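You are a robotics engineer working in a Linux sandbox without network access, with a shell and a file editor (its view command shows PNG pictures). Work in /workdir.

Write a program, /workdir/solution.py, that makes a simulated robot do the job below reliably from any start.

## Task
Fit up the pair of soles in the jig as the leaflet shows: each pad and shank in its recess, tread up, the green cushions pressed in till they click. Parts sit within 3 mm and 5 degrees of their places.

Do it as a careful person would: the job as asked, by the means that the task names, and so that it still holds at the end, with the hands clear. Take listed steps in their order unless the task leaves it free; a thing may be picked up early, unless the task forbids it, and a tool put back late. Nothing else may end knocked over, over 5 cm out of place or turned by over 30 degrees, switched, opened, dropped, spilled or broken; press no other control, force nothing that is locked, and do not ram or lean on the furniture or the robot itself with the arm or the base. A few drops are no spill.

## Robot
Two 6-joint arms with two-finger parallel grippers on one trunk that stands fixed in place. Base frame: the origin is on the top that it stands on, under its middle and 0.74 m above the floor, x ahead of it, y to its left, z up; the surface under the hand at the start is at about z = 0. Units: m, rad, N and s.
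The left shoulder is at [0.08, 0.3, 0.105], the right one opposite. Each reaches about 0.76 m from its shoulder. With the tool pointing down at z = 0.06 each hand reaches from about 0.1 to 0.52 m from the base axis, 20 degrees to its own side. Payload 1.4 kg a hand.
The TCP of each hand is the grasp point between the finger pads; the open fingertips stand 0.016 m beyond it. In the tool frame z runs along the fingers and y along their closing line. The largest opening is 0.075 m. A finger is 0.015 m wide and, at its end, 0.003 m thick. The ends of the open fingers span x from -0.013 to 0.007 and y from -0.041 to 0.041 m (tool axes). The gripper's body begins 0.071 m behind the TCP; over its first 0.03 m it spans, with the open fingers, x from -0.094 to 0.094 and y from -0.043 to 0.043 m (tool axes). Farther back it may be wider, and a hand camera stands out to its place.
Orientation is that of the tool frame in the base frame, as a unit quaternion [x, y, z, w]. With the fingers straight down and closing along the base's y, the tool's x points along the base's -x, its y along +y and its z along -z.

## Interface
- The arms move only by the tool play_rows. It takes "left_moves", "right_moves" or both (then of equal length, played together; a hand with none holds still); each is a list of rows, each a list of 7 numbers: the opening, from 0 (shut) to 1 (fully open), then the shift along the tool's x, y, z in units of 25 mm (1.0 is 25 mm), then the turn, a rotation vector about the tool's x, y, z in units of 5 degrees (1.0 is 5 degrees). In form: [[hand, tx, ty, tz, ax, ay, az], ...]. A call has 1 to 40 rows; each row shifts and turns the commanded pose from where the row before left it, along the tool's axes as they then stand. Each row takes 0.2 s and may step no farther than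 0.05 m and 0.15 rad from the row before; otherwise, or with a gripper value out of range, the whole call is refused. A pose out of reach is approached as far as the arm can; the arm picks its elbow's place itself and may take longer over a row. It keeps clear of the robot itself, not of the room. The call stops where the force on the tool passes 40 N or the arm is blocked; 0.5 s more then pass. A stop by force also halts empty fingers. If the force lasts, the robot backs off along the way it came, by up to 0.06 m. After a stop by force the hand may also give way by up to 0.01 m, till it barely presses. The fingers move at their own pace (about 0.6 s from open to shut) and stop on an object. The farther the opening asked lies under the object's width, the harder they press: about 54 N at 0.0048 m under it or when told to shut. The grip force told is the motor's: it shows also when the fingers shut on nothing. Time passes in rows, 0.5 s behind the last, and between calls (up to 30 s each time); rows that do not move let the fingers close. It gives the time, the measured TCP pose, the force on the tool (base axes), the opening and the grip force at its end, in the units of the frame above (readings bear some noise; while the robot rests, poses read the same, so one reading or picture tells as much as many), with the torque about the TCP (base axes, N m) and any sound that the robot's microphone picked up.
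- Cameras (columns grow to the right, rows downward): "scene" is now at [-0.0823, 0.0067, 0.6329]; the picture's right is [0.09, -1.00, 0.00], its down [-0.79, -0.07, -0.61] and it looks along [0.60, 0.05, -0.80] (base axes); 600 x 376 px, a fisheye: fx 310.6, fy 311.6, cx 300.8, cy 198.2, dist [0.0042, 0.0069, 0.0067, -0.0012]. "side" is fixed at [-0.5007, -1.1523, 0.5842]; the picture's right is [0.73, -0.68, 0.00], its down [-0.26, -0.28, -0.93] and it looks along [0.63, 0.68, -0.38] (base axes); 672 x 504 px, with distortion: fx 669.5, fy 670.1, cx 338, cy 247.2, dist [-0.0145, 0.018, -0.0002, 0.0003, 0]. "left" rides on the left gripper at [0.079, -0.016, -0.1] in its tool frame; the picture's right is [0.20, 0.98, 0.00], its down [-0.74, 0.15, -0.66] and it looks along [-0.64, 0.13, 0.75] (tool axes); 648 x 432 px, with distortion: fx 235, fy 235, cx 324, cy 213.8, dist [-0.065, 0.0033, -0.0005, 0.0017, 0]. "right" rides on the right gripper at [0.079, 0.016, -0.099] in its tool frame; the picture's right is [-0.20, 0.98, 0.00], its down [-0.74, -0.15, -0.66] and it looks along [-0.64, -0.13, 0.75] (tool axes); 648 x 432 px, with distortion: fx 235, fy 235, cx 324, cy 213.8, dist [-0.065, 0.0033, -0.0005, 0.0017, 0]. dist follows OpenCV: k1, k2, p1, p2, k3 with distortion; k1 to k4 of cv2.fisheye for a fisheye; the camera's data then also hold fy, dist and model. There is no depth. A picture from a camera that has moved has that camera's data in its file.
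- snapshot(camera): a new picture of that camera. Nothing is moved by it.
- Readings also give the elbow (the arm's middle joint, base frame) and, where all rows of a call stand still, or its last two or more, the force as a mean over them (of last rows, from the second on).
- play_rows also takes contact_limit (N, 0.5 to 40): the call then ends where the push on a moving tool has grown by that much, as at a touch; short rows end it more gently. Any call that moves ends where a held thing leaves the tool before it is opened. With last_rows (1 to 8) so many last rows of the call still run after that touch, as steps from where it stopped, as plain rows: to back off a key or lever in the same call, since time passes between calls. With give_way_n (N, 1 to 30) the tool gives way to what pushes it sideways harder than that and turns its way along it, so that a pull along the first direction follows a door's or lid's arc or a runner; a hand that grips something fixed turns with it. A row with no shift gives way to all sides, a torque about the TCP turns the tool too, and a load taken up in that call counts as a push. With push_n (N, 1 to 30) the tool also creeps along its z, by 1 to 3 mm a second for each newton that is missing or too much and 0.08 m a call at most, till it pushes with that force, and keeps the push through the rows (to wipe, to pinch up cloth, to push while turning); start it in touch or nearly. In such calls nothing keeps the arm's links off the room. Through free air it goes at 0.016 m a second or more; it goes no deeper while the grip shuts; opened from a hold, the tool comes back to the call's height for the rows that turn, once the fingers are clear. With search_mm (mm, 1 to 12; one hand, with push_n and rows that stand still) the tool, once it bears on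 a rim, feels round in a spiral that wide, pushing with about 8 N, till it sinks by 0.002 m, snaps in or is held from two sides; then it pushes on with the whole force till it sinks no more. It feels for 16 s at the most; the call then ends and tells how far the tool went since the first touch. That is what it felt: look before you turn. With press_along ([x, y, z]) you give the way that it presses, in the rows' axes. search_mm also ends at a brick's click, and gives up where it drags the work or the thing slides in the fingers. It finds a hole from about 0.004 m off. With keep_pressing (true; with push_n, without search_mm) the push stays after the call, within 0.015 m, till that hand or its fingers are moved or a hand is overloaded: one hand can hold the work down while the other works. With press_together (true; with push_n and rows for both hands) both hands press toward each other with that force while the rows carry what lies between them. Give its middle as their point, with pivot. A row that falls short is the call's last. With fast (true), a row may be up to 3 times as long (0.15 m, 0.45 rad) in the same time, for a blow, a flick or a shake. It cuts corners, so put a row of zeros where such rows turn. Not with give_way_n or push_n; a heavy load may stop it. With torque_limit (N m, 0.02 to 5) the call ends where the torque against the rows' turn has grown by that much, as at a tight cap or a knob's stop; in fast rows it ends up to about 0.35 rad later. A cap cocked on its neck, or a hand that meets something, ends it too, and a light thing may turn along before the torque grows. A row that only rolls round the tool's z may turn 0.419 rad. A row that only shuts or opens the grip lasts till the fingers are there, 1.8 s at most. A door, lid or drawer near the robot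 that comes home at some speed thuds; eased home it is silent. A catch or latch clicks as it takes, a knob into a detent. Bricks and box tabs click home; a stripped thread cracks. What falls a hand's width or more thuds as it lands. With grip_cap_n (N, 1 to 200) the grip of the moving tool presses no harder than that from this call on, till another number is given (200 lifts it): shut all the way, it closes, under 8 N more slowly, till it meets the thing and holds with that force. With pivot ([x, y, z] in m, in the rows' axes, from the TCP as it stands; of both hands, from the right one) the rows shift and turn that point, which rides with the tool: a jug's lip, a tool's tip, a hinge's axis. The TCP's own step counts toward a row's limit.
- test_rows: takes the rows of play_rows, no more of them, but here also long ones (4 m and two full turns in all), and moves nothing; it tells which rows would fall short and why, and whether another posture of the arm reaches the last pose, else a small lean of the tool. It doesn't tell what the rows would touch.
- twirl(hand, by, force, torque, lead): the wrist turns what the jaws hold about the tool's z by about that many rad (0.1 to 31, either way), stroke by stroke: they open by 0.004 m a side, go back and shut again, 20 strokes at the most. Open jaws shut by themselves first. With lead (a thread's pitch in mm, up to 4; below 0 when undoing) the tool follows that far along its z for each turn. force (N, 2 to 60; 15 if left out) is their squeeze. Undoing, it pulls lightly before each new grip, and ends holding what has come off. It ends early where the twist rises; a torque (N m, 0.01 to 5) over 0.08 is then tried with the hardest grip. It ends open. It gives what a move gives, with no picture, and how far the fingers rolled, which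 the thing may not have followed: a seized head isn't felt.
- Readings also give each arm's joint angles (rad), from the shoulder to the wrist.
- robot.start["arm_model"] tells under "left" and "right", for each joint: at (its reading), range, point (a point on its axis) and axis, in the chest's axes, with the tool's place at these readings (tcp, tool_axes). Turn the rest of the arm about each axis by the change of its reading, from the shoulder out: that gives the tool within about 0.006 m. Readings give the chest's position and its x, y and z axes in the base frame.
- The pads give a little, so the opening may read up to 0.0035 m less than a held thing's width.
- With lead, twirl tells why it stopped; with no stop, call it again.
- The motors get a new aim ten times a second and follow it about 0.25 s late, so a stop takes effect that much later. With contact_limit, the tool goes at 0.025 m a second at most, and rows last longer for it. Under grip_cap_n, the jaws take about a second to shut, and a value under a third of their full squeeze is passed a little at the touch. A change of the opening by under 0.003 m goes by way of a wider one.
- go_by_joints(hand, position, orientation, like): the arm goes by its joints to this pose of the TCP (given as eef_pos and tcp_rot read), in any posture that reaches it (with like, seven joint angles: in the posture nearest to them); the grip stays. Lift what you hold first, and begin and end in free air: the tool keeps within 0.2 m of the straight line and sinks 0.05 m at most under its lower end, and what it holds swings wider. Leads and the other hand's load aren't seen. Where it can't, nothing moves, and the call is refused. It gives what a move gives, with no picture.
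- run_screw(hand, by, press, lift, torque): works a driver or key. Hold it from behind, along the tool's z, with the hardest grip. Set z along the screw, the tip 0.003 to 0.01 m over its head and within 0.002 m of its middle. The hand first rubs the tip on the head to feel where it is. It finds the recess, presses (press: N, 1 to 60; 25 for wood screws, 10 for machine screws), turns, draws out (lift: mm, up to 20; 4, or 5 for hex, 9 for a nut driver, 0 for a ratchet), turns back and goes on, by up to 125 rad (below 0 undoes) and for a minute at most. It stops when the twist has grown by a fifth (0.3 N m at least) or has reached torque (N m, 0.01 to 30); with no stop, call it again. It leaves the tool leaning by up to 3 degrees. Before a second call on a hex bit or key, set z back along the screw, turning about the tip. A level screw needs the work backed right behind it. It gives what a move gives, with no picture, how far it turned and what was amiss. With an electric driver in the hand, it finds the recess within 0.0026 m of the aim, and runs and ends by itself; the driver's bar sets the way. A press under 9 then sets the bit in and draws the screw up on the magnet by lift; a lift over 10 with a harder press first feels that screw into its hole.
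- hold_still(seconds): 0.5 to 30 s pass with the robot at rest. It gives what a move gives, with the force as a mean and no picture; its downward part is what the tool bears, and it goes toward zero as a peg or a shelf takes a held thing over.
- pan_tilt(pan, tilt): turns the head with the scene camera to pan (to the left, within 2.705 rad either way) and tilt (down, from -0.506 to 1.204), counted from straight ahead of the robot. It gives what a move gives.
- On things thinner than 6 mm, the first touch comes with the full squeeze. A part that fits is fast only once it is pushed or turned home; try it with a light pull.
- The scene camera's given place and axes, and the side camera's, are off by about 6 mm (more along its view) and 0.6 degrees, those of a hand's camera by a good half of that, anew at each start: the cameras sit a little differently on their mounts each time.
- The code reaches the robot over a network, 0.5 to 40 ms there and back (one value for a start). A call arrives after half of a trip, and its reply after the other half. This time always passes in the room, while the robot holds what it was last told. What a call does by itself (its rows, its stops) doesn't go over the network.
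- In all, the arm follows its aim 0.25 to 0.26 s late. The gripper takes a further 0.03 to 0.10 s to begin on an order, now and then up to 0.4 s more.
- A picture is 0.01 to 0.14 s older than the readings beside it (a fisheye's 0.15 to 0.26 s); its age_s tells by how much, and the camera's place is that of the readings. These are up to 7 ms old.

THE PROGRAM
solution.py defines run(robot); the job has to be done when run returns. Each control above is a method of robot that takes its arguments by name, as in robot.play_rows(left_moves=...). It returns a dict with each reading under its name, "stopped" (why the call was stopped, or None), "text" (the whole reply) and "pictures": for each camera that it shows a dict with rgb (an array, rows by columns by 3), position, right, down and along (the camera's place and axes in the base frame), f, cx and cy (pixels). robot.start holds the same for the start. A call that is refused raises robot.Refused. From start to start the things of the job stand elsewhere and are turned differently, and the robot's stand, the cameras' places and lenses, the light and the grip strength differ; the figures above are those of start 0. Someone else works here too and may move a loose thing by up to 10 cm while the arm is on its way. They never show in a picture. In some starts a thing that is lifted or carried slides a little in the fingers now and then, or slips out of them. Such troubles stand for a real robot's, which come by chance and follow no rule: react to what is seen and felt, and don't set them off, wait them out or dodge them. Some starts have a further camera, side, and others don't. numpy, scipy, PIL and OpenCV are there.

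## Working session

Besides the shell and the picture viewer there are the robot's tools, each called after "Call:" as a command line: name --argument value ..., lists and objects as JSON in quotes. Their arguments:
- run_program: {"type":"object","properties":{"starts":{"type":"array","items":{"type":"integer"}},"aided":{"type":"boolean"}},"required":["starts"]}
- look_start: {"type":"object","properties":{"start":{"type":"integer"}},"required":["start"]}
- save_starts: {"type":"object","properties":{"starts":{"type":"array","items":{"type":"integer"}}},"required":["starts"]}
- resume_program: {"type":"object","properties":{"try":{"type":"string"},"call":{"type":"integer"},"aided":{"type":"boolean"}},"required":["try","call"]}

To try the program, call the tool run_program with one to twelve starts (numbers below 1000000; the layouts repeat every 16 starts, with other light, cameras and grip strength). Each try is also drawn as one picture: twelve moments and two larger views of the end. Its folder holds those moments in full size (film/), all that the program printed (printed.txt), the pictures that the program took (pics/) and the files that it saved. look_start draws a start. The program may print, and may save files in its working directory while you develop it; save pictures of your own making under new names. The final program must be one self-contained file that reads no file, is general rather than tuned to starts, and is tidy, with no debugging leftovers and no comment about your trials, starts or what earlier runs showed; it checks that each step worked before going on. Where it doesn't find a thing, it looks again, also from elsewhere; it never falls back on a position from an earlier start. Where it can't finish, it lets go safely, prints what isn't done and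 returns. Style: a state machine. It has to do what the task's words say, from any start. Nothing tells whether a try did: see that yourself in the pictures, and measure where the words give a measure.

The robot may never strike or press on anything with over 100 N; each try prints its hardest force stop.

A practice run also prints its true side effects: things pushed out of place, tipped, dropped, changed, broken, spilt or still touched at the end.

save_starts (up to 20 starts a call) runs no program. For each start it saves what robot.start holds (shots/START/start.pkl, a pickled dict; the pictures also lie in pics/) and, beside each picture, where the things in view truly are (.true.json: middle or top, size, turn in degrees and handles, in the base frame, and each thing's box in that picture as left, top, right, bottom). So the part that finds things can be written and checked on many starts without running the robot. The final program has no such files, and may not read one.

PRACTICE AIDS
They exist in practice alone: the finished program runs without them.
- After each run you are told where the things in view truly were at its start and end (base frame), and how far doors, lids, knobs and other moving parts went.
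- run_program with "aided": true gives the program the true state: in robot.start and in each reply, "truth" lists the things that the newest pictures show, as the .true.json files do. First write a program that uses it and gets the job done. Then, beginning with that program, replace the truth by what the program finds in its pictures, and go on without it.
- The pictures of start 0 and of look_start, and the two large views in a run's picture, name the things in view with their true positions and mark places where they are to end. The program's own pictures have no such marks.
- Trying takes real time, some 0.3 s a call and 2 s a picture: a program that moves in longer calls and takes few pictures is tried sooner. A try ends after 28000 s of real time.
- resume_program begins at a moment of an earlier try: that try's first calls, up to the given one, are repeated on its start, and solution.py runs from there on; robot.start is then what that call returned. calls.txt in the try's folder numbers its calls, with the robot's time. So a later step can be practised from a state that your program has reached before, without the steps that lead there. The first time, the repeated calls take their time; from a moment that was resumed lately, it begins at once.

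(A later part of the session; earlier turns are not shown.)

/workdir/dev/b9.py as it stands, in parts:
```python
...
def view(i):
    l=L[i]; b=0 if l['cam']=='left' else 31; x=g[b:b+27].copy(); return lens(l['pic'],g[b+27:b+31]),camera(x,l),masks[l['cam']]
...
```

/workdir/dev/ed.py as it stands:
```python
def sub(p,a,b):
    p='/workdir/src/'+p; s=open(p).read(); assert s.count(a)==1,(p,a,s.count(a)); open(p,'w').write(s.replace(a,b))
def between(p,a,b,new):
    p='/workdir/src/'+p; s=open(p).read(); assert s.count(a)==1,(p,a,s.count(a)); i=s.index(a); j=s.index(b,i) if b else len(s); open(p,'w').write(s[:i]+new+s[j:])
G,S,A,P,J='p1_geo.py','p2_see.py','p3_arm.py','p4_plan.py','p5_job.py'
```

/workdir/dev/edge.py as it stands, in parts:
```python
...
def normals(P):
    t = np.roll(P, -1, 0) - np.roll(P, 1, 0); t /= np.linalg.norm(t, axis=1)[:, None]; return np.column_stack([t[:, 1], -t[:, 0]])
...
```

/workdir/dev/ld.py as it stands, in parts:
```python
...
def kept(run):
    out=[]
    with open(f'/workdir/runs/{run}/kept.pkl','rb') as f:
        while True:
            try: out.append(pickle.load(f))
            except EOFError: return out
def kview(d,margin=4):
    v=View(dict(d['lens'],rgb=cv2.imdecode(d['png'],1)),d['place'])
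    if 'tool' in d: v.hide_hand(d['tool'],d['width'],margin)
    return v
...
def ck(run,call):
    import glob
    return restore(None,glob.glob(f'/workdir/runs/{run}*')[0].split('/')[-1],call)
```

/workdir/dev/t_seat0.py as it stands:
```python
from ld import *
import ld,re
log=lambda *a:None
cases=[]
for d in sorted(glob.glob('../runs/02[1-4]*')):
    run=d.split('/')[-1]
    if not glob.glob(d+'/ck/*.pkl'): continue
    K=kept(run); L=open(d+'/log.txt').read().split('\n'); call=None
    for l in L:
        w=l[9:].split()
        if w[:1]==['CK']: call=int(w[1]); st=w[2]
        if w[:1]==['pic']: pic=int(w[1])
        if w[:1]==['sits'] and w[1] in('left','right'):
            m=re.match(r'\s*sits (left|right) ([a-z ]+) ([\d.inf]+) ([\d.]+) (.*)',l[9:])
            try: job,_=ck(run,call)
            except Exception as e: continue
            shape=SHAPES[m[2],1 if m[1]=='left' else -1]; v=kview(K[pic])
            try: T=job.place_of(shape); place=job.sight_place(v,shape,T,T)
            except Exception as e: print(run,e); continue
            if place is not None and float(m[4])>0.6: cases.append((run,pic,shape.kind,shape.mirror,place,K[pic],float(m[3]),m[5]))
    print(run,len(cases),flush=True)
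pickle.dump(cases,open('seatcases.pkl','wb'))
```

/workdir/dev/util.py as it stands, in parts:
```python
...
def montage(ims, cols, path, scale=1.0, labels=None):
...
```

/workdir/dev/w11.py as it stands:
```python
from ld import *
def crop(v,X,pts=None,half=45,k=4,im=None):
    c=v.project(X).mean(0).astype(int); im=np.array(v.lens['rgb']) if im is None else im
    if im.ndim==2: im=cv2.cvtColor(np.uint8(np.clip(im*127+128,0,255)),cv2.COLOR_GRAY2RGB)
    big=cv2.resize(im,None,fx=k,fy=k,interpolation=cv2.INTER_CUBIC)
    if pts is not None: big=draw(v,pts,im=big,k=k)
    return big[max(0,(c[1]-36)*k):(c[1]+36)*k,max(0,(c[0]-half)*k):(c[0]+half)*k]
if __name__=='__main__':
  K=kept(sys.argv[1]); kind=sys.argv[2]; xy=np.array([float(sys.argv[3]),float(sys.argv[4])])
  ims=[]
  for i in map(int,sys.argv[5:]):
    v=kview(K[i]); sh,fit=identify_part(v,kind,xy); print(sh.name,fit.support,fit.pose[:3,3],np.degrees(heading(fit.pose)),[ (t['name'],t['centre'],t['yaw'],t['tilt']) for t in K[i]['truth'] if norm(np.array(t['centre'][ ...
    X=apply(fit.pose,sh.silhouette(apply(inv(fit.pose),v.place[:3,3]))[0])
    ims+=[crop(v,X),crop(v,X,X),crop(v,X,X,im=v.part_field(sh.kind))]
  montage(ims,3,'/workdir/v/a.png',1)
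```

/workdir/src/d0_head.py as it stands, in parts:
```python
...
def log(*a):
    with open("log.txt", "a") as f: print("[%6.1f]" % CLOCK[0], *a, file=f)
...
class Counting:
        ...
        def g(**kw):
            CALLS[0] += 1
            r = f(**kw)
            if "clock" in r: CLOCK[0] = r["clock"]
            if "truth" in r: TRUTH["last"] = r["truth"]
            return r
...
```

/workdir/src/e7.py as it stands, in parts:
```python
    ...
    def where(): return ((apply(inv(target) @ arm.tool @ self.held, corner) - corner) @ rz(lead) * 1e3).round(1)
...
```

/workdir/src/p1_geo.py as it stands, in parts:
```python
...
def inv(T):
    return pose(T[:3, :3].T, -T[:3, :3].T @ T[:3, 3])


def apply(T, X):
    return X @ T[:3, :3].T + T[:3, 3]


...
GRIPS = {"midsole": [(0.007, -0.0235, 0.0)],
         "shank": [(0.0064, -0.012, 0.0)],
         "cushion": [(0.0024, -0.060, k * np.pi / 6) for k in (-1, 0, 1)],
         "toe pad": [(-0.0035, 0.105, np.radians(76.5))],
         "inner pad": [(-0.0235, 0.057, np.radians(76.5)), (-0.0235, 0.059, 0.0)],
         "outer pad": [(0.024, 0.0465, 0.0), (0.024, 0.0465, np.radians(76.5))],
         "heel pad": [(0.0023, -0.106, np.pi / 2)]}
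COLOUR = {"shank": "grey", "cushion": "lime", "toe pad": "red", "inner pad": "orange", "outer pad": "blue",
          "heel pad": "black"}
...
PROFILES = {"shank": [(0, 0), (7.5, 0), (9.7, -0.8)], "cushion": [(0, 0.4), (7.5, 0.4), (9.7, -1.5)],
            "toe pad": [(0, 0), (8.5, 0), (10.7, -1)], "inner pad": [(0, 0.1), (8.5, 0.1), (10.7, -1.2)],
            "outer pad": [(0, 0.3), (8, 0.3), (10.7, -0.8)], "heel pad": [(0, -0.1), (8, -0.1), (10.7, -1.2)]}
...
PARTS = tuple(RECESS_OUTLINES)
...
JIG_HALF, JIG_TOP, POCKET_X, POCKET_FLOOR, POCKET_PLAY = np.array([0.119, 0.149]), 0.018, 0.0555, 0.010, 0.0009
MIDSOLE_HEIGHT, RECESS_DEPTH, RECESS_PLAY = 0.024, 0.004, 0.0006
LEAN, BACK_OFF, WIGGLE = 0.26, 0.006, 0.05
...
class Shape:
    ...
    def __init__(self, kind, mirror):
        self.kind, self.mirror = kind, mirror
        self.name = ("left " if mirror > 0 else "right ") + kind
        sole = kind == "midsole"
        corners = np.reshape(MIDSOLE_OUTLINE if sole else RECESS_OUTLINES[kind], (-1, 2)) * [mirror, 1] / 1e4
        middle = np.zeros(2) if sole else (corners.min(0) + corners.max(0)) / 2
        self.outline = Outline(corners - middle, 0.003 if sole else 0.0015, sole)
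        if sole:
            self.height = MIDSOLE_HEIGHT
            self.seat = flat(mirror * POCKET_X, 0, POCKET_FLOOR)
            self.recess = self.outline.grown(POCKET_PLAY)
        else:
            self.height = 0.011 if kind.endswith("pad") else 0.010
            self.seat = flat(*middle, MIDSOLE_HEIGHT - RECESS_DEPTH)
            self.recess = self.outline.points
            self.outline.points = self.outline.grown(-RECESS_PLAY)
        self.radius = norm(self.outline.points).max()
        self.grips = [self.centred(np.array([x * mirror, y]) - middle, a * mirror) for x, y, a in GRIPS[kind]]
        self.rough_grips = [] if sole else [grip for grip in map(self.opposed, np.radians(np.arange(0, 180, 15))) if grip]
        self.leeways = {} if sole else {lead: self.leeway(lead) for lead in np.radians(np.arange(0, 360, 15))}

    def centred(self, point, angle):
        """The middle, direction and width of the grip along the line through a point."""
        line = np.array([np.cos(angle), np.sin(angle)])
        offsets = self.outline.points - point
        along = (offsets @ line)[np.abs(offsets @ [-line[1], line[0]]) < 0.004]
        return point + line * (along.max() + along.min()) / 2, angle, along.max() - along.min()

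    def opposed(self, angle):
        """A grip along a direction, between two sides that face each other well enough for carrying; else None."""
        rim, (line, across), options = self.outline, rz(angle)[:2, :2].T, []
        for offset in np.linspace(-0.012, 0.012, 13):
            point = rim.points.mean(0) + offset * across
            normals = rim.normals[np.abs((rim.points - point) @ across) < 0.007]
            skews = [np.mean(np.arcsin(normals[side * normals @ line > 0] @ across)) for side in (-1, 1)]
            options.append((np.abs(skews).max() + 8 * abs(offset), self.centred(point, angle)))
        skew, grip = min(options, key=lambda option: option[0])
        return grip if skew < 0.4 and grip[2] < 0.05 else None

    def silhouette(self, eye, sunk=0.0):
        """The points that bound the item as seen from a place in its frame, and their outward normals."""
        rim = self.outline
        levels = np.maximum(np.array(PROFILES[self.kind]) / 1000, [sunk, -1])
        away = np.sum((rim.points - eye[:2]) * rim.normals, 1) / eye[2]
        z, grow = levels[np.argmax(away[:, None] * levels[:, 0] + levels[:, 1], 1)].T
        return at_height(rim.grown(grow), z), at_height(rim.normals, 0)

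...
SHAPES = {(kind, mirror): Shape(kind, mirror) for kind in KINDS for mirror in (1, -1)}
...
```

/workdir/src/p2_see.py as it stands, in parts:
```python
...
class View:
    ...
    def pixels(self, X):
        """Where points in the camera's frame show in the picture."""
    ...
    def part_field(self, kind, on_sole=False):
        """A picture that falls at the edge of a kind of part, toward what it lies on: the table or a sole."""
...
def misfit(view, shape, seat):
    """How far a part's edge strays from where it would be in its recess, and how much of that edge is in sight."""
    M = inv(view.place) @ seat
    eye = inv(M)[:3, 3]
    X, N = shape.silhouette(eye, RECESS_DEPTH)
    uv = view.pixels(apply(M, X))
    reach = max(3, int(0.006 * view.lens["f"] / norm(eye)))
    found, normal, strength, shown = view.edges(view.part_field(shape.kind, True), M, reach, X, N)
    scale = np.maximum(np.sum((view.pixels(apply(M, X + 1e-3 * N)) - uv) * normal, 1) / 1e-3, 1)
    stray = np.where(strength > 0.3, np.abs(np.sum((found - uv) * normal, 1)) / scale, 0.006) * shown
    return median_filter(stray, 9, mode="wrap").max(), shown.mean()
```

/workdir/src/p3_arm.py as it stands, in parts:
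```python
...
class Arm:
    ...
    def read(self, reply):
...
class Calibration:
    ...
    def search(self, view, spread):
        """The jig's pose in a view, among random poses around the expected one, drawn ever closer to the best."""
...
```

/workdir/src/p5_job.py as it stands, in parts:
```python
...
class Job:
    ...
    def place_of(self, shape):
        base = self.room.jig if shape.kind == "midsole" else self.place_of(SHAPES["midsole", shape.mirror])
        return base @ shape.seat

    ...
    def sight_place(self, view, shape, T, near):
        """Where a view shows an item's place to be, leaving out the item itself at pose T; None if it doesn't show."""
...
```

```bash
cd /workdir; n=$(grep -n "SETBACK" runs/028_start48/log.txt | head -1 | cut -d: -f1); sed -n "$((n-30)),$((n+60))p" runs/028_start48/log.txt | grep -v settle | cut -c1-200
```

```text
[ 458.8] CK 280 find cushion
[ 468.7]    pic 63 find
[ 468.7]    match left cushion 0.94 1.0 [ 0.5265  0.2892 -0.    ] -0.0 [ 2.1  3.5 -0.   0.   0.  -0. ]
[ 468.7] CK 287 plan left cushion
[ 468.7] plan right cushion ('left', np.float64(-10.0), True, array([ 0.3104, -0.1123]))
[ 468.7] CK 287 pick right cushion
[ 482.1]    pic 64 pick
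[ 482.1]    match right cushion 0.91 1.0 [0.5286 0.288  0.    ] -90.0 [ 1.2  2.   0.   0.   0.  -0. ]
[ 486.8]    width 28.1 of 30.0 [ 1.   0.2  1.3 -0.3  7.   6.8]
[ 490.1]    width 28.5 of 30.0 [-0.6 -0.6  1.8  1.7 -0.2 -7.7]
[ 493.7]    width 28.3 of 30.0 [-0.4  0.4 -0.  -1.6  3.7  7.8]
[ 495.2]    pic 65 pick
[ 495.2]    held 0.63 0.69 15 [-0.8  0.   0.  -0.  -0.   0. ] ([0.525, 0.29, 0.036], -132.0, 1, [0.031, 0.041]) 0.03064395785378626
[ 495.2] CK 307 place right cushion
[ 502.0]    pic 66 place
[ 502.0]    place 0.96 0.59 [ 1.1  0.6  0.7  0.6 -0.7  1.8]
[ 515.6] !! None ['heard: snap']
[ 515.6]    pic 67 place
[ 515.6]    place 0.95 0.53 [-2.4  0.4 -1.5  1.4  1.3 -6.3]
[ 515.6] TRIAL right cushion 135 [ 0.7  1.1  0.2 -7.1  1.2  1.9] ([0.311, -0.111, 0.036], -132.0, 1, [0.03, 0.041])
[ 516.6] SETBACK place a pose is out of the left arm's reach
[ 516.6] CK 320 recover right cushion
[ 518.2] CK 322 choose right cushion
[ 518.2] CK 322 find right cushion
[ 524.7]    pic 68 find
[ 524.7]    match right cushion 0.0 1.0 [0.5264 0.2896 0.0307] -90.2 [ 0.  0.  0.  0. -0.  0.]
[ 524.7]    match left cushion 0.0 1.0 [0.5264 0.2896 0.0307] -0.0 [   0.     0.     0.    -2.2    0.9 1574.9]
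[ 528.5]    pic 69 find
[ 528.5]    match right cushion 0.0 1.0 [0.5264 0.2896 0.0307] -90.2 [-0.  0.  0.  0.  0.  0.]
[ 528.5]    match left cushion 0.0 1.0 [0.5264 0.2896 0.0307] 0.0 [  -0.     0.     0.    -2.2    0.9 1574.9]
[ 536.3]    pic 70 find
[ 536.3]    match right cushion 0.0 1.0 [0.5264 0.2896 0.0307] -90.2 [ 0. -0. -0. -0. -0.  0.]
[ 536.3]    match left cushion 0.0 1.0 [0.5264 0.2896 0.0307] -0.0 [   0.    -0.    -0.    -2.2    0.9 1574.9]
[ 536.3]    gone cushion [0.5264 0.2896]
[ 536.3] CK 333 choose right cushion
[ 536.3] CK 333 survey None
[ 553.9]    pic 71 survey
[ 557.1]    pic 72 survey
[ 560.5]    pic 73 survey
[ 560.5] CK 350 choose None
[ 560.5] CK 350 survey None
[ 565.4]    pic 74 survey
[ 565.4]    new inner pad [ 0.017  -0.8344]
[ 565.4] CK 353 choose None
[ 565.4] CK 353 survey None
[ 573.9]    pic 75 survey
[ 577.1]    pic 76 survey
[ 580.4]    pic 77 survey
[ 580.4] CK 366 choose None
[ 580.4] CK 366 survey None
[ 587.1]    pic 78 survey
[ 594.4]    pic 79 survey
[ 606.5]    pic 80 survey
[ 617.8]    pic 81 survey
[ 628.9]    pic 82 survey
[ 628.9]    new shank [ 0.437  -0.8002]
[ 628.9] CK 385 choose None
[ 628.9] CK 385 survey None
[ 644.7]    pic 83 survey
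[ 644.7]    gone shank [ 0.437  -0.8002]
[ 647.9]    pic 84 survey
[ 651.3]    pic 85 survey
[ 651.3] CK 402 choose None
[ 651.3] CK 402 survey None
[ 658.2]    pic 86 survey
[ 665.5]    pic 87 survey
[ 678.0]    pic 88 survey
[ 689.7]    pic 89 survey
[ 701.9]    pic 90 survey
[ 705.7]    pic 91 survey
[ 720.0]    pic 92 survey
[ 728.1]    pic 93 survey
[ 728.1]    new shank [0.466  0.4808]
[ 728.1] CK 432 choose None
[ 732.5] END ['right cushion not in place', 'left toe pad not in place', 'right toe pad not in place', 'left inner pad not in place', 'right inner pad not in place', 'left outer pad not in place', 'ri
```

```bash
cd /workdir; grep -c "left the tool" runs/02*/log.txt | grep -v ":0"; for n in $(grep -n "SETBACK" runs/028_start56/log.txt | cut -d: -f1); do sed -n "$((n-7)),$((n+12))p" runs/028_start56/log.txt | grep -v settle | cut -c1-160; echo; done; grep -h rehearsal runs/028*/log.txt | cut -c1-220
```

```text
runs/024_start41/log.txt:2
[ 685.1] CK 423 choose heel pad
[ 685.1] CK 423 find left heel pad
[ 688.2]    pic 86 find
[ 688.2]    match left heel pad 0.94 1.0 [0.5521 0.4168 0.    ] 68.5 [  1.8  -0.6   0.   -0.   -0.  124.7]
[ 688.2] CK 426 plan left heel pad
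[ 688.2] plan right heel pad None
[ 688.2] CK 426 fetch right heel pad
[ 688.2] SETBACK fetch neither arm can get at the right heel pad
[ 688.2] CK 426 recover right heel pad
[ 689.8] CK 428 choose right heel pad
[ 689.8] CK 428 find heel pad
[ 696.8]    pic 87 find
[ 696.8]    match left heel pad 0.92 1.0 [ 0.5519  0.4165 -0.    ] 68.5 [   1.8   -1.5   -0.    -0.    -0.  1195.5]
[ 696.8] CK 431 plan left heel pad
[ 696.8] plan right heel pad ('left', np.float64(-20.0), False, array([0.36, 0.2 ]))
[ 696.8] CK 431 pick right heel pad
[ 708.0]    pic 88 pick
[ 708.0]    match right heel pad 0.86 1.0 [ 0.5518  0.4168 -0.    ] 68.2 [ 0.2  0.2  0.  -0.  -0.  -5.2]
[ 711.3]    width 35.3 of 36.4 [ 2.   0.6  2.5 -0.9  6.7  8.7]

[ 910.0] CK 580 choose heel pad
[ 910.0] CK 580 find heel pad
[ 912.4]    pic 117 find
[ 912.4]    match left heel pad 0.94 1.0 [ 0.408  -0.3665  0.    ] -158.1 [    2.8    -0.8     0.      0.     -0.  -2759.4]
[ 912.4] CK 583 plan left heel pad
[ 912.4] plan left heel pad None
[ 912.4] CK 583 fetch left heel pad
[ 912.4] SETBACK fetch neither arm can get at the left heel pad
[ 912.4] CK 583 recover left heel pad
[ 915.3] CK 585 choose left heel pad
[ 915.3] CK 585 find heel pad
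[ 921.0]    pic 118 find
[ 921.0]    match left heel pad 0.91 1.0 [ 0.4082 -0.3655 -0.    ] -158.2 [   -0.9     3.6    -0.     -0.      0.  -2760.5]
[ 921.0] CK 588 plan left heel pad
[ 921.0] plan left heel pad ('right', np.float64(0.0), True, array([ 0.264 , -0.0274]))
[ 921.0] CK 588 pick left heel pad
[ 925.7]    pic 119 pick
[ 925.7]    match left heel pad 0.88 1.0 [ 0.4088 -0.3655 -0.    ] -158.5 [-0.5  0.3  0.   0.  -0.  -5.5]
[ 928.8]    width 35.0 of 36.4 [-0.6 -0.3  0.7  3.7 -1.8  7.6]

[ 914.8]    rehearsal: left hand would fall short: row 4 (row 4: the arm would meet the robot's body; short by 0.005 m and 0.0 rad; another posture of the arm reaches the last pose)
[ 927.4]    rehearsal: left hand would fall short: row 1, 2, 4 (row 1: the arm would meet the robot's body; short by 0.013 m and 0.017 rad; another posture of the arm reaches the last pose)
[ 443.3]    rehearsal: right hand would fall short: row 1, 2 (row 1: the arm would meet the robot's body; short by 0.02 m and 0.035 rad; another posture of the arm reaches the last pose)
[ 458.1]    rehearsal: right hand would fall short: row 1, 2 (row 1: the arm would meet the robot's body; short by 0.025 m and 0.017 rad; another posture of the arm reaches the last pose)
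[ 530.7]    rehearsal: right hand would fall short: row 4 (row 4: the arm would meet the robot's body; short by 0.004 m and 0.0 rad; another posture of the arm reaches the last pose)
[ 553.9]    rehearsal: right hand would fall short: row 1, 2, 4 (row 1: the arm would meet the robot's body; short by 0.009 m and 0.017 rad; another posture of the arm reaches the last pose)
[ 575.0]    rehearsal: right hand would fall short: row 4 (row 4: the arm would meet the robot's body; short by 0.005 m and 0.0 rad; another posture of the arm reaches the last pose)
```

```bash
cd /workdir; cat > dev/summ.py <<'E'
import sys,glob,re,collections
import numpy as np
for d in sorted(sum([glob.glob('/workdir/runs/%s*'%a) for a in sys.argv[1:]],[])):
    try: L=open(d+'/log.txt').read().split('\n')
    except FileNotFoundError: continue
    st=collections.Counter(l[9:].split()[2] for l in L if l[9:].startswith('CK'))
    tr=[l for l in L if 'TRIAL' in l]; names=collections.Counter(' '.join(re.search(r'TRIAL ([a-z ]+) ',l)[1].split()) for l in tr)
    sits=[(float(m[2]),m[1]) for l in L for m in [re.search(r'sits ([a-z ]+) ([\d.]+) ([\d.]+)',l)] if m and float(m[3])>0.6]
    held=[(float(m[1]),m[2]) for l in L for m in [re.search(r'held ([\d.]+) [\d.]+ \d+ (\[.*?\])',l)] if m]
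    big=[h for h in held if np.abs(np.array(h[1][1:-1].split(),float)[:2]).max()>3.5 or h[0]<0.5]
    print(d.split('/')[-1],L[-2][:30],{k:st[k] for k in ('survey','find','fetch','pick','set_down','place','press','recover')},'retries',{k:v for k,v in names.items() if v>1},'stray',[s for s in sits if s[0]>2.8],'held',big,'noise',set(re.findall(r'heard: ([a-z ,]+)',' '.join(L))))
E
python dev/summ.py 028
```

```text
028_start48 [ 732.5] END ['right cushion n {'survey': 7, 'find': 8, 'fetch': 0, 'pick': 7, 'set_down': 1, 'place': 6, 'press': 1, 'recover': 1} retries {} stray [] held [] noise {'snap'}
028_start49 [1191.1] END [] {'survey': 1, 'find': 25, 'fetch': 1, 'pick': 23, 'set_down': 6, 'place': 14, 'press': 2, 'recover': 2} retries {'left inner pad': 2, 'right inner pad': 2} stray [(3.7, 'right toe pad')] held [(0.93, '[  -1.2   -4.5    0.    -0.     0.  -211.9]')] noise {'snap'}
028_start50 [1185.2] END [] {'survey': 1, 'find': 23, 'fetch': 2, 'pick': 21, 'set_down': 7, 'place': 14, 'press': 0, 'recover': 0} retries {} stray [(3.6, 'right toe pad'), (4.0, 'right toe pad'), (3.2, 'left toe pad')] held [] noise {'snap'}
028_start54 [1100.3] END [] {'survey': 1, 'find': 24, 'fetch': 5, 'pick': 19, 'set_down': 5, 'place': 14, 'press': 0, 'recover': 0} retries {} stray [] held [] noise {'snap'}
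028_start56 [1103.2] END [] {'survey': 1, 'find': 25, 'fetch': 3, 'pick': 20, 'set_down': 6, 'place': 14, 'press': 0, 'recover': 2} retries {} stray [(3.2, 'left toe pad'), (3.6, 'left toe pad')] held [] noise {'snap'}
028_start57 [1222.2] END [] {'survey': 1, 'find': 25, 'fetch': 1, 'pick': 24, 'set_down': 9, 'place': 14, 'press': 1, 'recover': 0} retries {} stray [(3.1, 'left heel pad')] held [] noise {'snap'}
028_start58 [1172.5] END [] {'survey': 1, 'find': 25, 'fetch': 0, 'pick': 25, 'set_down': 6, 'place': 14, 'press': 0, 'recover': 6} retries {} stray [(3.4, 'right toe pad'), (2.9, 'left outer pad')] held [(0.85, '[ 16.6  10.3  -0.    0.    0.  272.5]')] noise {'snap'}
028_start63 [1194.3] END [] {'survey': 1, 'find': 26, 'fetch': 3, 'pick': 23, 'set_down': 8, 'place': 14, 'press': 0, 'recover': 0} retries {} stray [] held [] noise {'snap'}
```

```bash
cd /workdir; grep -n "new \|gone" runs/028_start56/log.txt; grep -B8 -A8 "held 0.85.*16.6" runs/028_start58/log.txt | cut -c1-180;  grep -B6 -A3 "held 0.93.*-211.9" runs/028_start49/log.txt | cut -c1-180; grep -B2 -E "sits .*toe pad (3\.|4\.)" runs/028*/log.txt | cut -c1-180; cd dev; python - <<'E'
from ld import *
job,_=ck('028_start56',426)
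for t in job.loose: print(t.kind,t.shape and t.shape.name,t.xy,t.missing,t is job.thing)
E
```

```text
116:[ 185.3]    new cushion [ 0.5393 -0.3365]
117:[ 185.3]    new cushion [0.5524 0.3326]
118:[ 185.3]    new toe pad [0.134  0.2186]
119:[ 185.3]    new toe pad [ 0.4567 -0.2662]
120:[ 185.3]    new inner pad [0.2961 0.4665]
121:[ 185.3]    new inner pad [ 0.3124 -0.2928]
122:[ 185.3]    new outer pad [ 0.1943 -0.3737]
123:[ 185.3]    new outer pad [0.4134 0.4548]
124:[ 185.3]    new shank [0.3129 0.3695]
125:[ 185.3]    new heel pad [ 0.4052 -0.3657]
126:[ 185.3]    new shank [ 0.5491 -0.2563]
127:[ 185.3]    new heel pad [0.5544 0.421 ]
129:[ 193.9]    new shank [ 0.3379 -0.6021]
233:[ 396.1]    new heel pad [ 0.4307 -0.3628]
295:[ 520.0]    new heel pad [0.5383 0.3962]
[ 758.0] plan right toe pad ('left', np.float64(-36.0), False, array([0.48, 0.14]))
[ 758.0] CK 472 pick right toe pad
[ 766.4]    pic 90 pick
[ 766.4]    match right toe pad 0.85 1.0 [0.6391 0.1833 0.    ] -72.7 [ 2.3  0.9  0.  -0.  -0.   0.9]
[ 768.2]    settle [-2.2  0.6 -2.7  0.9 13.8  8.3]
[ 768.9]    settle [ 1.1 -0.1 -1.3  1.1 -2.   0.2]
[ 770.4]    width 30.1 of 33.5 [-1.1  0.8  2.5 -1.  -9.1  8.6]
[ 771.9]    pic 91 pick
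[ 771.9]    held 0.85 0.57 2 [ 16.6  10.3  -0.    0.    0.  272.5] ([0.639, 0.18, 0.038], -59.0, 1, [0.032, 0.044]) 0.0313103490903138
[ 771.9] CK 482 set_down right toe pad
[ 779.5]    down at [ 0.4773  0.1406 -0.0015]
[ 782.0] CK 491 find right toe pad
[ 787.9]    pic 92 find
[ 787.9]    match right toe pad 0.96 1.0 [0.4742 0.1426 0.    ] -40.9 [ -3.7  -0.5   0.   -0.    0.  -19.5]
[ 787.9] CK 496 plan right toe pad
[ 787.9] plan right toe pad ('left', np.float64(-30.0), True, array([ 0.474 , -0.0165]))
[ 787.9] CK 496 pick right toe pad
[1080.9] CK 679 pick right inner pad
[1089.2]    pic 137 pick
[1089.2]    match right inner pad 0.84 1.0 [ 0.1422  0.208  -0.    ] -104.5 [ 1.9  0.6 -0.   0.  -0.  -0.8]
[1091.0]    settle [-1.2 -0.5  1.   5.7  5.7  9.2]
[1092.0]    width 33.5 of 36.9 [ 0.4 -1.2 -0.1  2.7  4.7 -8.6]
[1093.5]    pic 138 pick
[1093.5]    held 0.93 0.6 1 [  -1.2   -4.5    0.    -0.     0.  -211.9] ([0.15, 0.207, 0.034], -117.0, 1, [0.028, 0.04]) 0.027586755331551496
[1093.5] CK 688 set_down right inner pad
[1101.3]    down at [ 0.2582  0.2003 -0.0002]
[1103.8] CK 697 find right inner pad
runs/028_start49/log.txt-[1172.8]    sits right inner pad 1.0 1.0 ([0.427, 0.062, 0.036], -90.0, 0, [0.03, 0.041])
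runs/028_start49/log.txt-[1172.8]    place 0.98 0.74 [-0.2  0.1 -0.7  0.1 -0.1  3.6]
runs/028_start49/log.txt:[1172.8]    sits right toe pad 3.7 1.0 ([0.472, 0.086, 0.036], -90.0, 0, [0.03, 0.041])
--
runs/028_start50/log.txt-[1154.2]    pic 135 check
runs/028_start50/log.txt-[1154.2]    place 0.86 0.51 [-0.7  0.9  0.3  0.3 -0.3 -1.2]
runs/028_start50/log.txt:[1154.2]    sits right toe pad 3.6 1.0 ([0.473, -0.015, 0.036], -90.0, 0, [0.03, 0.041])
--
runs/028_start50/log.txt-[1171.9]    sits right inner pad 0.6 1.0 ([0.428, -0.037, 0.036], -90.0, 0, [0.03, 0.041])
runs/028_start50/log.txt-[1171.9]    place 0.97 0.75 [-0.4  0.8  0.1  0.1 -0.1 -4.6]
runs/028_start50/log.txt:[1171.9]    sits right toe pad 4.0 1.0 ([0.473, -0.015, 0.036], -90.0, 0, [0.03, 0.041])
--
runs/028_start50/log.txt-[1179.2]    sits left inner pad 0.9 1.0 ([0.428, -0.102, 0.036], -90.0, 0, [0.03, 0.041])
runs/028_start50/log.txt-[1179.2]    place 0.97 0.81 [-0.2  1.   0.1  0.3 -0.3  4.8]
runs/028_start50/log.txt:[1179.2]    sits left toe pad 3.2 1.0 ([0.473, -0.123, 0.036], -90.0, 0, [0.03, 0.041])
--
runs/028_start56/log.txt-[ 855.7]    pic 107 check
runs/028_start56/log.txt-[ 855.7]    place 0.96 0.6 [-0.9  1.1 -0.8  0.3 -0.2  7.7]
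runs/028_start56/log.txt:[ 855.7]    sits left toe pad 3.2 1.0 ([0.473, -0.024, 0.036], -90.0, 0, [0.03, 0.041])
--
runs/028_start56/log.txt-[1091.9]    sits left inner pad 0.8 1.0 ([0.426, -0.001, 0.036], -89.0, 0, [0.03, 0.041])
runs/028_start56/log.txt-[1091.9]    place 0.97 0.79 [-1.9 -0.3  0.3  0.5  0.1 13.8]
runs/028_start56/log.txt:[1091.9]    sits left toe pad 3.6 1.0 ([0.471, -0.023, 0.036], -89.0, 0, [0.03, 0.041])
--
runs/028_start58/log.txt-[ 819.8]    pic 97 check
runs/028_start58/log.txt-[ 819.8]    place 0.97 0.42 [ 0.1 -0.4 -0.2  0.4 -0.3  6.3]
runs/028_start58/log.txt:[ 819.8]    sits right toe pad 3.4 1.0 ([0.471, -0.015, 0.036], -90.0, 0, [0.03, 0.041])
toe pad left toe pad [ 0.4584 -0.2682] False False
inner pad None [0.2961 0.4665] False False
inner pad None [ 0.3124 -0.2928] False False
outer pad None [ 0.1943 -0.3737] False False
outer pad None [0.4134 0.4548] False False
heel pad None [ 0.4052 -0.3657] False False
heel pad right heel pad [0.5521 0.4168] False True
shank None [ 0.3379 -0.6021] False False
heel pad None [ 0.4307 -0.3628] False False
heel pad None [0.5502 0.4181] False False
```

```bash
cd /workdir/dev; grep -n -E "CK .* (check right toe|inspect)|pic .* inspect" ../runs/028_start50/log.txt; cat > w15.py <<'E'
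from w11 import *
ims=[]
for spec in sys.argv[1:]:
    run,call,i,kind,m=spec.split(','); K=kept(run); job,_=ck(run,int(call)); shape=SHAPES[kind.replace('_',' '),int(m)]; T=job.place_of(shape)
    v=kview(K[int(i)]); hid=v.hidden.copy(); place=job.sight_place(v,shape,T,T); v.hidden=hid
    print(misfit(v,shape,place))
    M=inv(v.place)@place; X=apply(place,shape.silhouette(inv(M)[:3,3],RECESS_DEPTH)[0])
    f=v.part_field(shape.kind,True)
    ims+=[crop(v,X,k=4,half=60),crop(v,X,X,k=4,half=60),crop(v,X,X,k=4,im=f,half=60)]
montage(ims,3,'/workdir/v/a.png',1)
E
c=$(grep -E "CK .* check right toe" ../runs/028_start50/log.txt | awk '{print $3}'); c2=$(grep -E "CK .* check left toe" ../runs/028_start56/log.txt | awk '{print $4}'); c3=$(grep -E "CK .* check right toe" ../runs/028_start58/log.txt | awk '{print $4}'); python w15.py 028_start50,$c,135,toe_pad,-1 028_start56,$c2,107,toe_pad,1 028_start58,$c3,97,toe_pad,-1
```

```text
569:[1154.2] CK 708 check right toe pad
577:[1168.6] CK 716 inspect None
578:[1171.9]    pic 137 inspect
589:[1175.4]    pic 138 inspect
594:[1179.2]    pic 139 inspect
   place 0.86 0.51 [-0.7  0.9  0.3  0.3 -0.3 -1.2]
(np.float64(0.0036083901637370174), np.float64(1.0))
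   place 0.96 0.6 [-0.9  1.1 -0.8  0.3 -0.2  7.7]
(np.float64(0.003151748254409896), np.float64(1.0))
   place 0.97 0.42 [ 0.1 -0.4 -0.2  0.4 -0.3  6.3]
(np.float64(0.0033614760165744774), np.float64(1.0))
```

View /workdir/v/a.png

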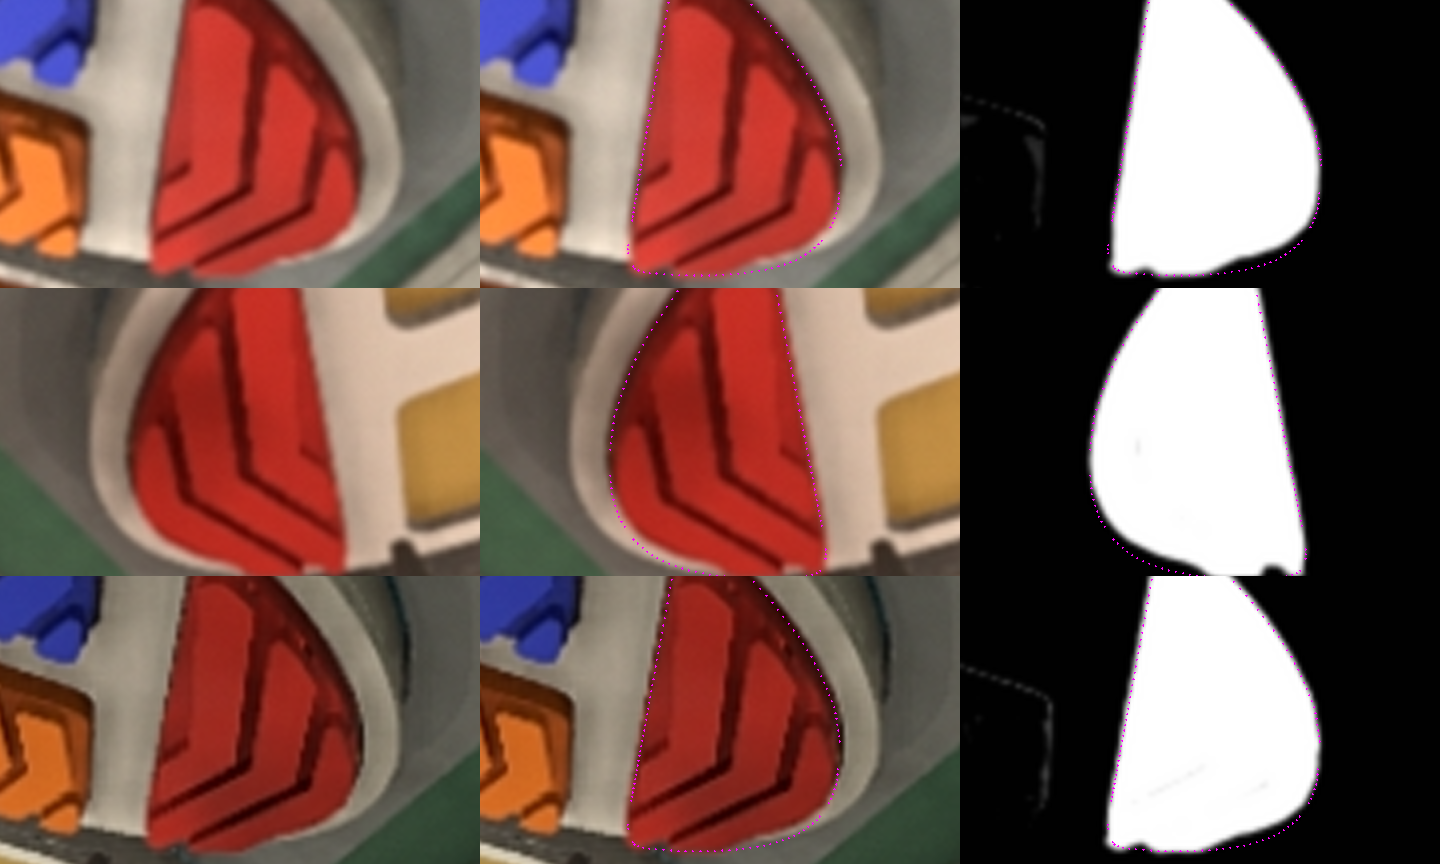

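```bash
cd /workdir/dev; cat > /tmp/ed3.py <<'E'
from ed import *
sub(G,'''    def silhouette(self, eye, sunk=0.0):
        """The points that bound the item as seen from a place in its frame, and their outward normals."""
        rim = self.outline
        levels = np.maximum(np.array(PROFILES[self.kind]) / 1000, [sunk, -1])
''','''    def silhouette(self, eye, low=0.0, high=1.0):
        """The points that bound a layer of the item as seen from a place in its frame, and their outward normals."""
        rim = self.outline
        levels = np.clip(np.array(PROFILES[self.kind]) / 1000, [low, -1], [high, 1])
''')
sub(S,'''    stray = np.where(strength > 0.3, np.abs(np.sum((found - uv) * normal, 1)) / scale, 0.006) * shown
''','''    grooved = view.pixels(apply(M, shape.silhouette(eye, RECESS_DEPTH, shape.height - TREAD_DEPTH)[0]))
    stray = np.min([np.abs(np.sum((found - expected) * normal, 1)) for expected in (uv, grooved)], 0)
    stray = np.where(strength > 0.3, stray / scale, 0.006) * shown
''')
sub(G,"MIDSOLE_HEIGHT, RECESS_DEPTH, RECESS_PLAY = 0.024, 0.004, 0.0006","MIDSOLE_HEIGHT, RECESS_DEPTH, RECESS_PLAY, TREAD_DEPTH = 0.024, 0.004, 0.0006, 0.0035")
# rough grips
sub(G,'''         "toe pad": [(-0.0035, 0.105, np.radians(76.5))],''','''         "toe pad": [(-0.0055, 0.1055, np.radians(76.5))],''')
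between(G,'''    def opposed(self''','''    def silhouette''','')
between(G,'''        self.grips = [self.centred''','''        self.leeways =''','''        self.grips = [self.centred(np.array([x * mirror, y]) - middle, a * mirror) for x, y, a in GRIPS[kind]]
        self.rough_grips = [self.centred(point, angle + skew) for point, angle, _ in self.grips for skew in SKEWS[kind]]
''')
sub(G,'''COLOUR = {"shank"''','''# Turns of those grips that will do for carrying an item, though not for fitting it.
SKEWS = {"midsole": [], "shank": np.radians([-13, 13, 78, 90, 102]), "cushion": np.radians([15, 90, 105]),
         **{pad: np.radians([-13, 13]) for pad in ("toe pad", "inner pad", "outer pad", "heel pad")}}
COLOUR = {"shank"''')
E
PYTHONPATH=. python /tmp/ed3.py; sed -i "s/02\[1-4\]\*/02[1-8]*/; s/^log=lambda.*/ld.log=lambda *a:None/" t_seat0.py; python t_seat0.py | tail -1; sed -i "s/^for name,f in .*/for name,f in [('now',orig)]:/" t_seat1.py; python t_seat1.py;  python - <<'E'
from ld import *
for k in PARTS:
    s=SHAPES[k,1]; print(k,[((g[0]*1e3).round(1),round(np.degrees(g[1])),round(g[2]*1e3,1)) for g in s.grips+s.rough_grips])
E
```

```text
028_start63 305
shank [(array([0.1, 1. ]), 0, np.float64(25.3)), (array([-0.9,  1.2]), -13, np.float64(26.3)), (array([1. , 1.2]), 13, np.float64(26.4)), (array([-0.1,  0.2]), 78, np.float64(49.1)), (array([ 0.1, -0. ]), 90, np.float64(48.0)), (array([0.2, 0.2]), 102, np.float64(49.0))]
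cushion [(array([-0.,  0.]), -30, np.float64(30.0)), (array([0., 0.]), 0, np.float64(30.0)), (array([-0., -0.]), 30, np.float64(30.0)), (array([-0.,  0.]), -15, np.float64(30.0)), (array([-0.,  0.]), 60, np.float64(30.0)), (array([-0., -0.]), 75, np.float64(30.0)), (array([-0., -0.]), 15, np.float64(30.0)), (array([ 0., -0.]), 90, np.float64(30.0)), (array([0., 0.]), 105, np.float64(30.0)), (array([0., 0.]), 45, np.float64(30.0)), (array([-0., -0.]), 120, np.float64(30.0)), (array([-0., -0.]), 135, np.float64(30.0))]
toe pad [(array([-3.6,  3.9]), 76, np.float64(34.2)), (array([-4. ,  3.2]), 63, np.float64(34.9)), (array([-3.6,  3.7]), 90, np.float64(36.1))]
inner pad [(array([ 0.4, -0.1]), 76, np.float64(44.8)), (array([0.2, 1.6]), 0, np.float64(34.3)), (array([0.6, 0.3]), 63, np.float64(46.2)), (array([ 0.4, -0.1]), 90, np.float64(47.4)), (array([0. , 1.6]), -13, np.float64(36.7)), (array([0.8, 1.7]), 13, np.float64(35.4))]
outer pad [(array([0. , 0.3]), 0, np.float64(33.6)), (array([-0.5, -0.4]), 76, np.float64(44.7)), (array([-0.3,  0.3]), -13, np.float64(35.6)), (array([-0.2,  0.2]), 13, np.float64(35.6)), (array([-0.5, -0.4]), 63, np.float64(46.9)), (array([-0.5, -0.3]), 90, np.float64(47.2))]
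heel pad [(array([-0., -0.]), 90, np.float64(36.4)), (array([0.1, 0.4]), 77, np.float64(38.2)), (array([-0.1,  0.3]), 103, np.float64(38.0))]bash:  8483 Killed                     python t_seat1.py
```

```bash
cd /workdir/dev; sed -i "s/^V=.*/V=(kview(c[5]) for c in cases)/" t_seat1.py; python t_seat1.py
```

```text
now cushion 17 true [1.1 1.4 1.4] off min [3.4 3.5 3.7] [('start39', 71), ('start40', 67), ('start49', 64)]
now toe pad 60 true [0.8 1.2 1.6] off min [2.7 4.  4.2] [('start50', 137), ('start63', 131), ('start56', 141)]
now shank 68 true [1.1 1.3 3.7] off min [3.  3.4 3.6] [('start36', 141), ('start57', 144), ('start57', 144)]
now outer pad 55 true [0.9 1.1 1.8] off min [3.  3.2 3.9] [('start36', 141), ('start28', 207), ('start50', 137)]
now heel pad 55 true [0.8 1.2 3.1] off min [1.4 3.7 4. ] [('start57', 123), ('start39', 91), ('start63', 143)]
now inner pad 50 true [0.9 2.  2.7] off min [2.8 3.3 3.6] [('start37', 74), ('start63', 116), ('start42', 114)]
```

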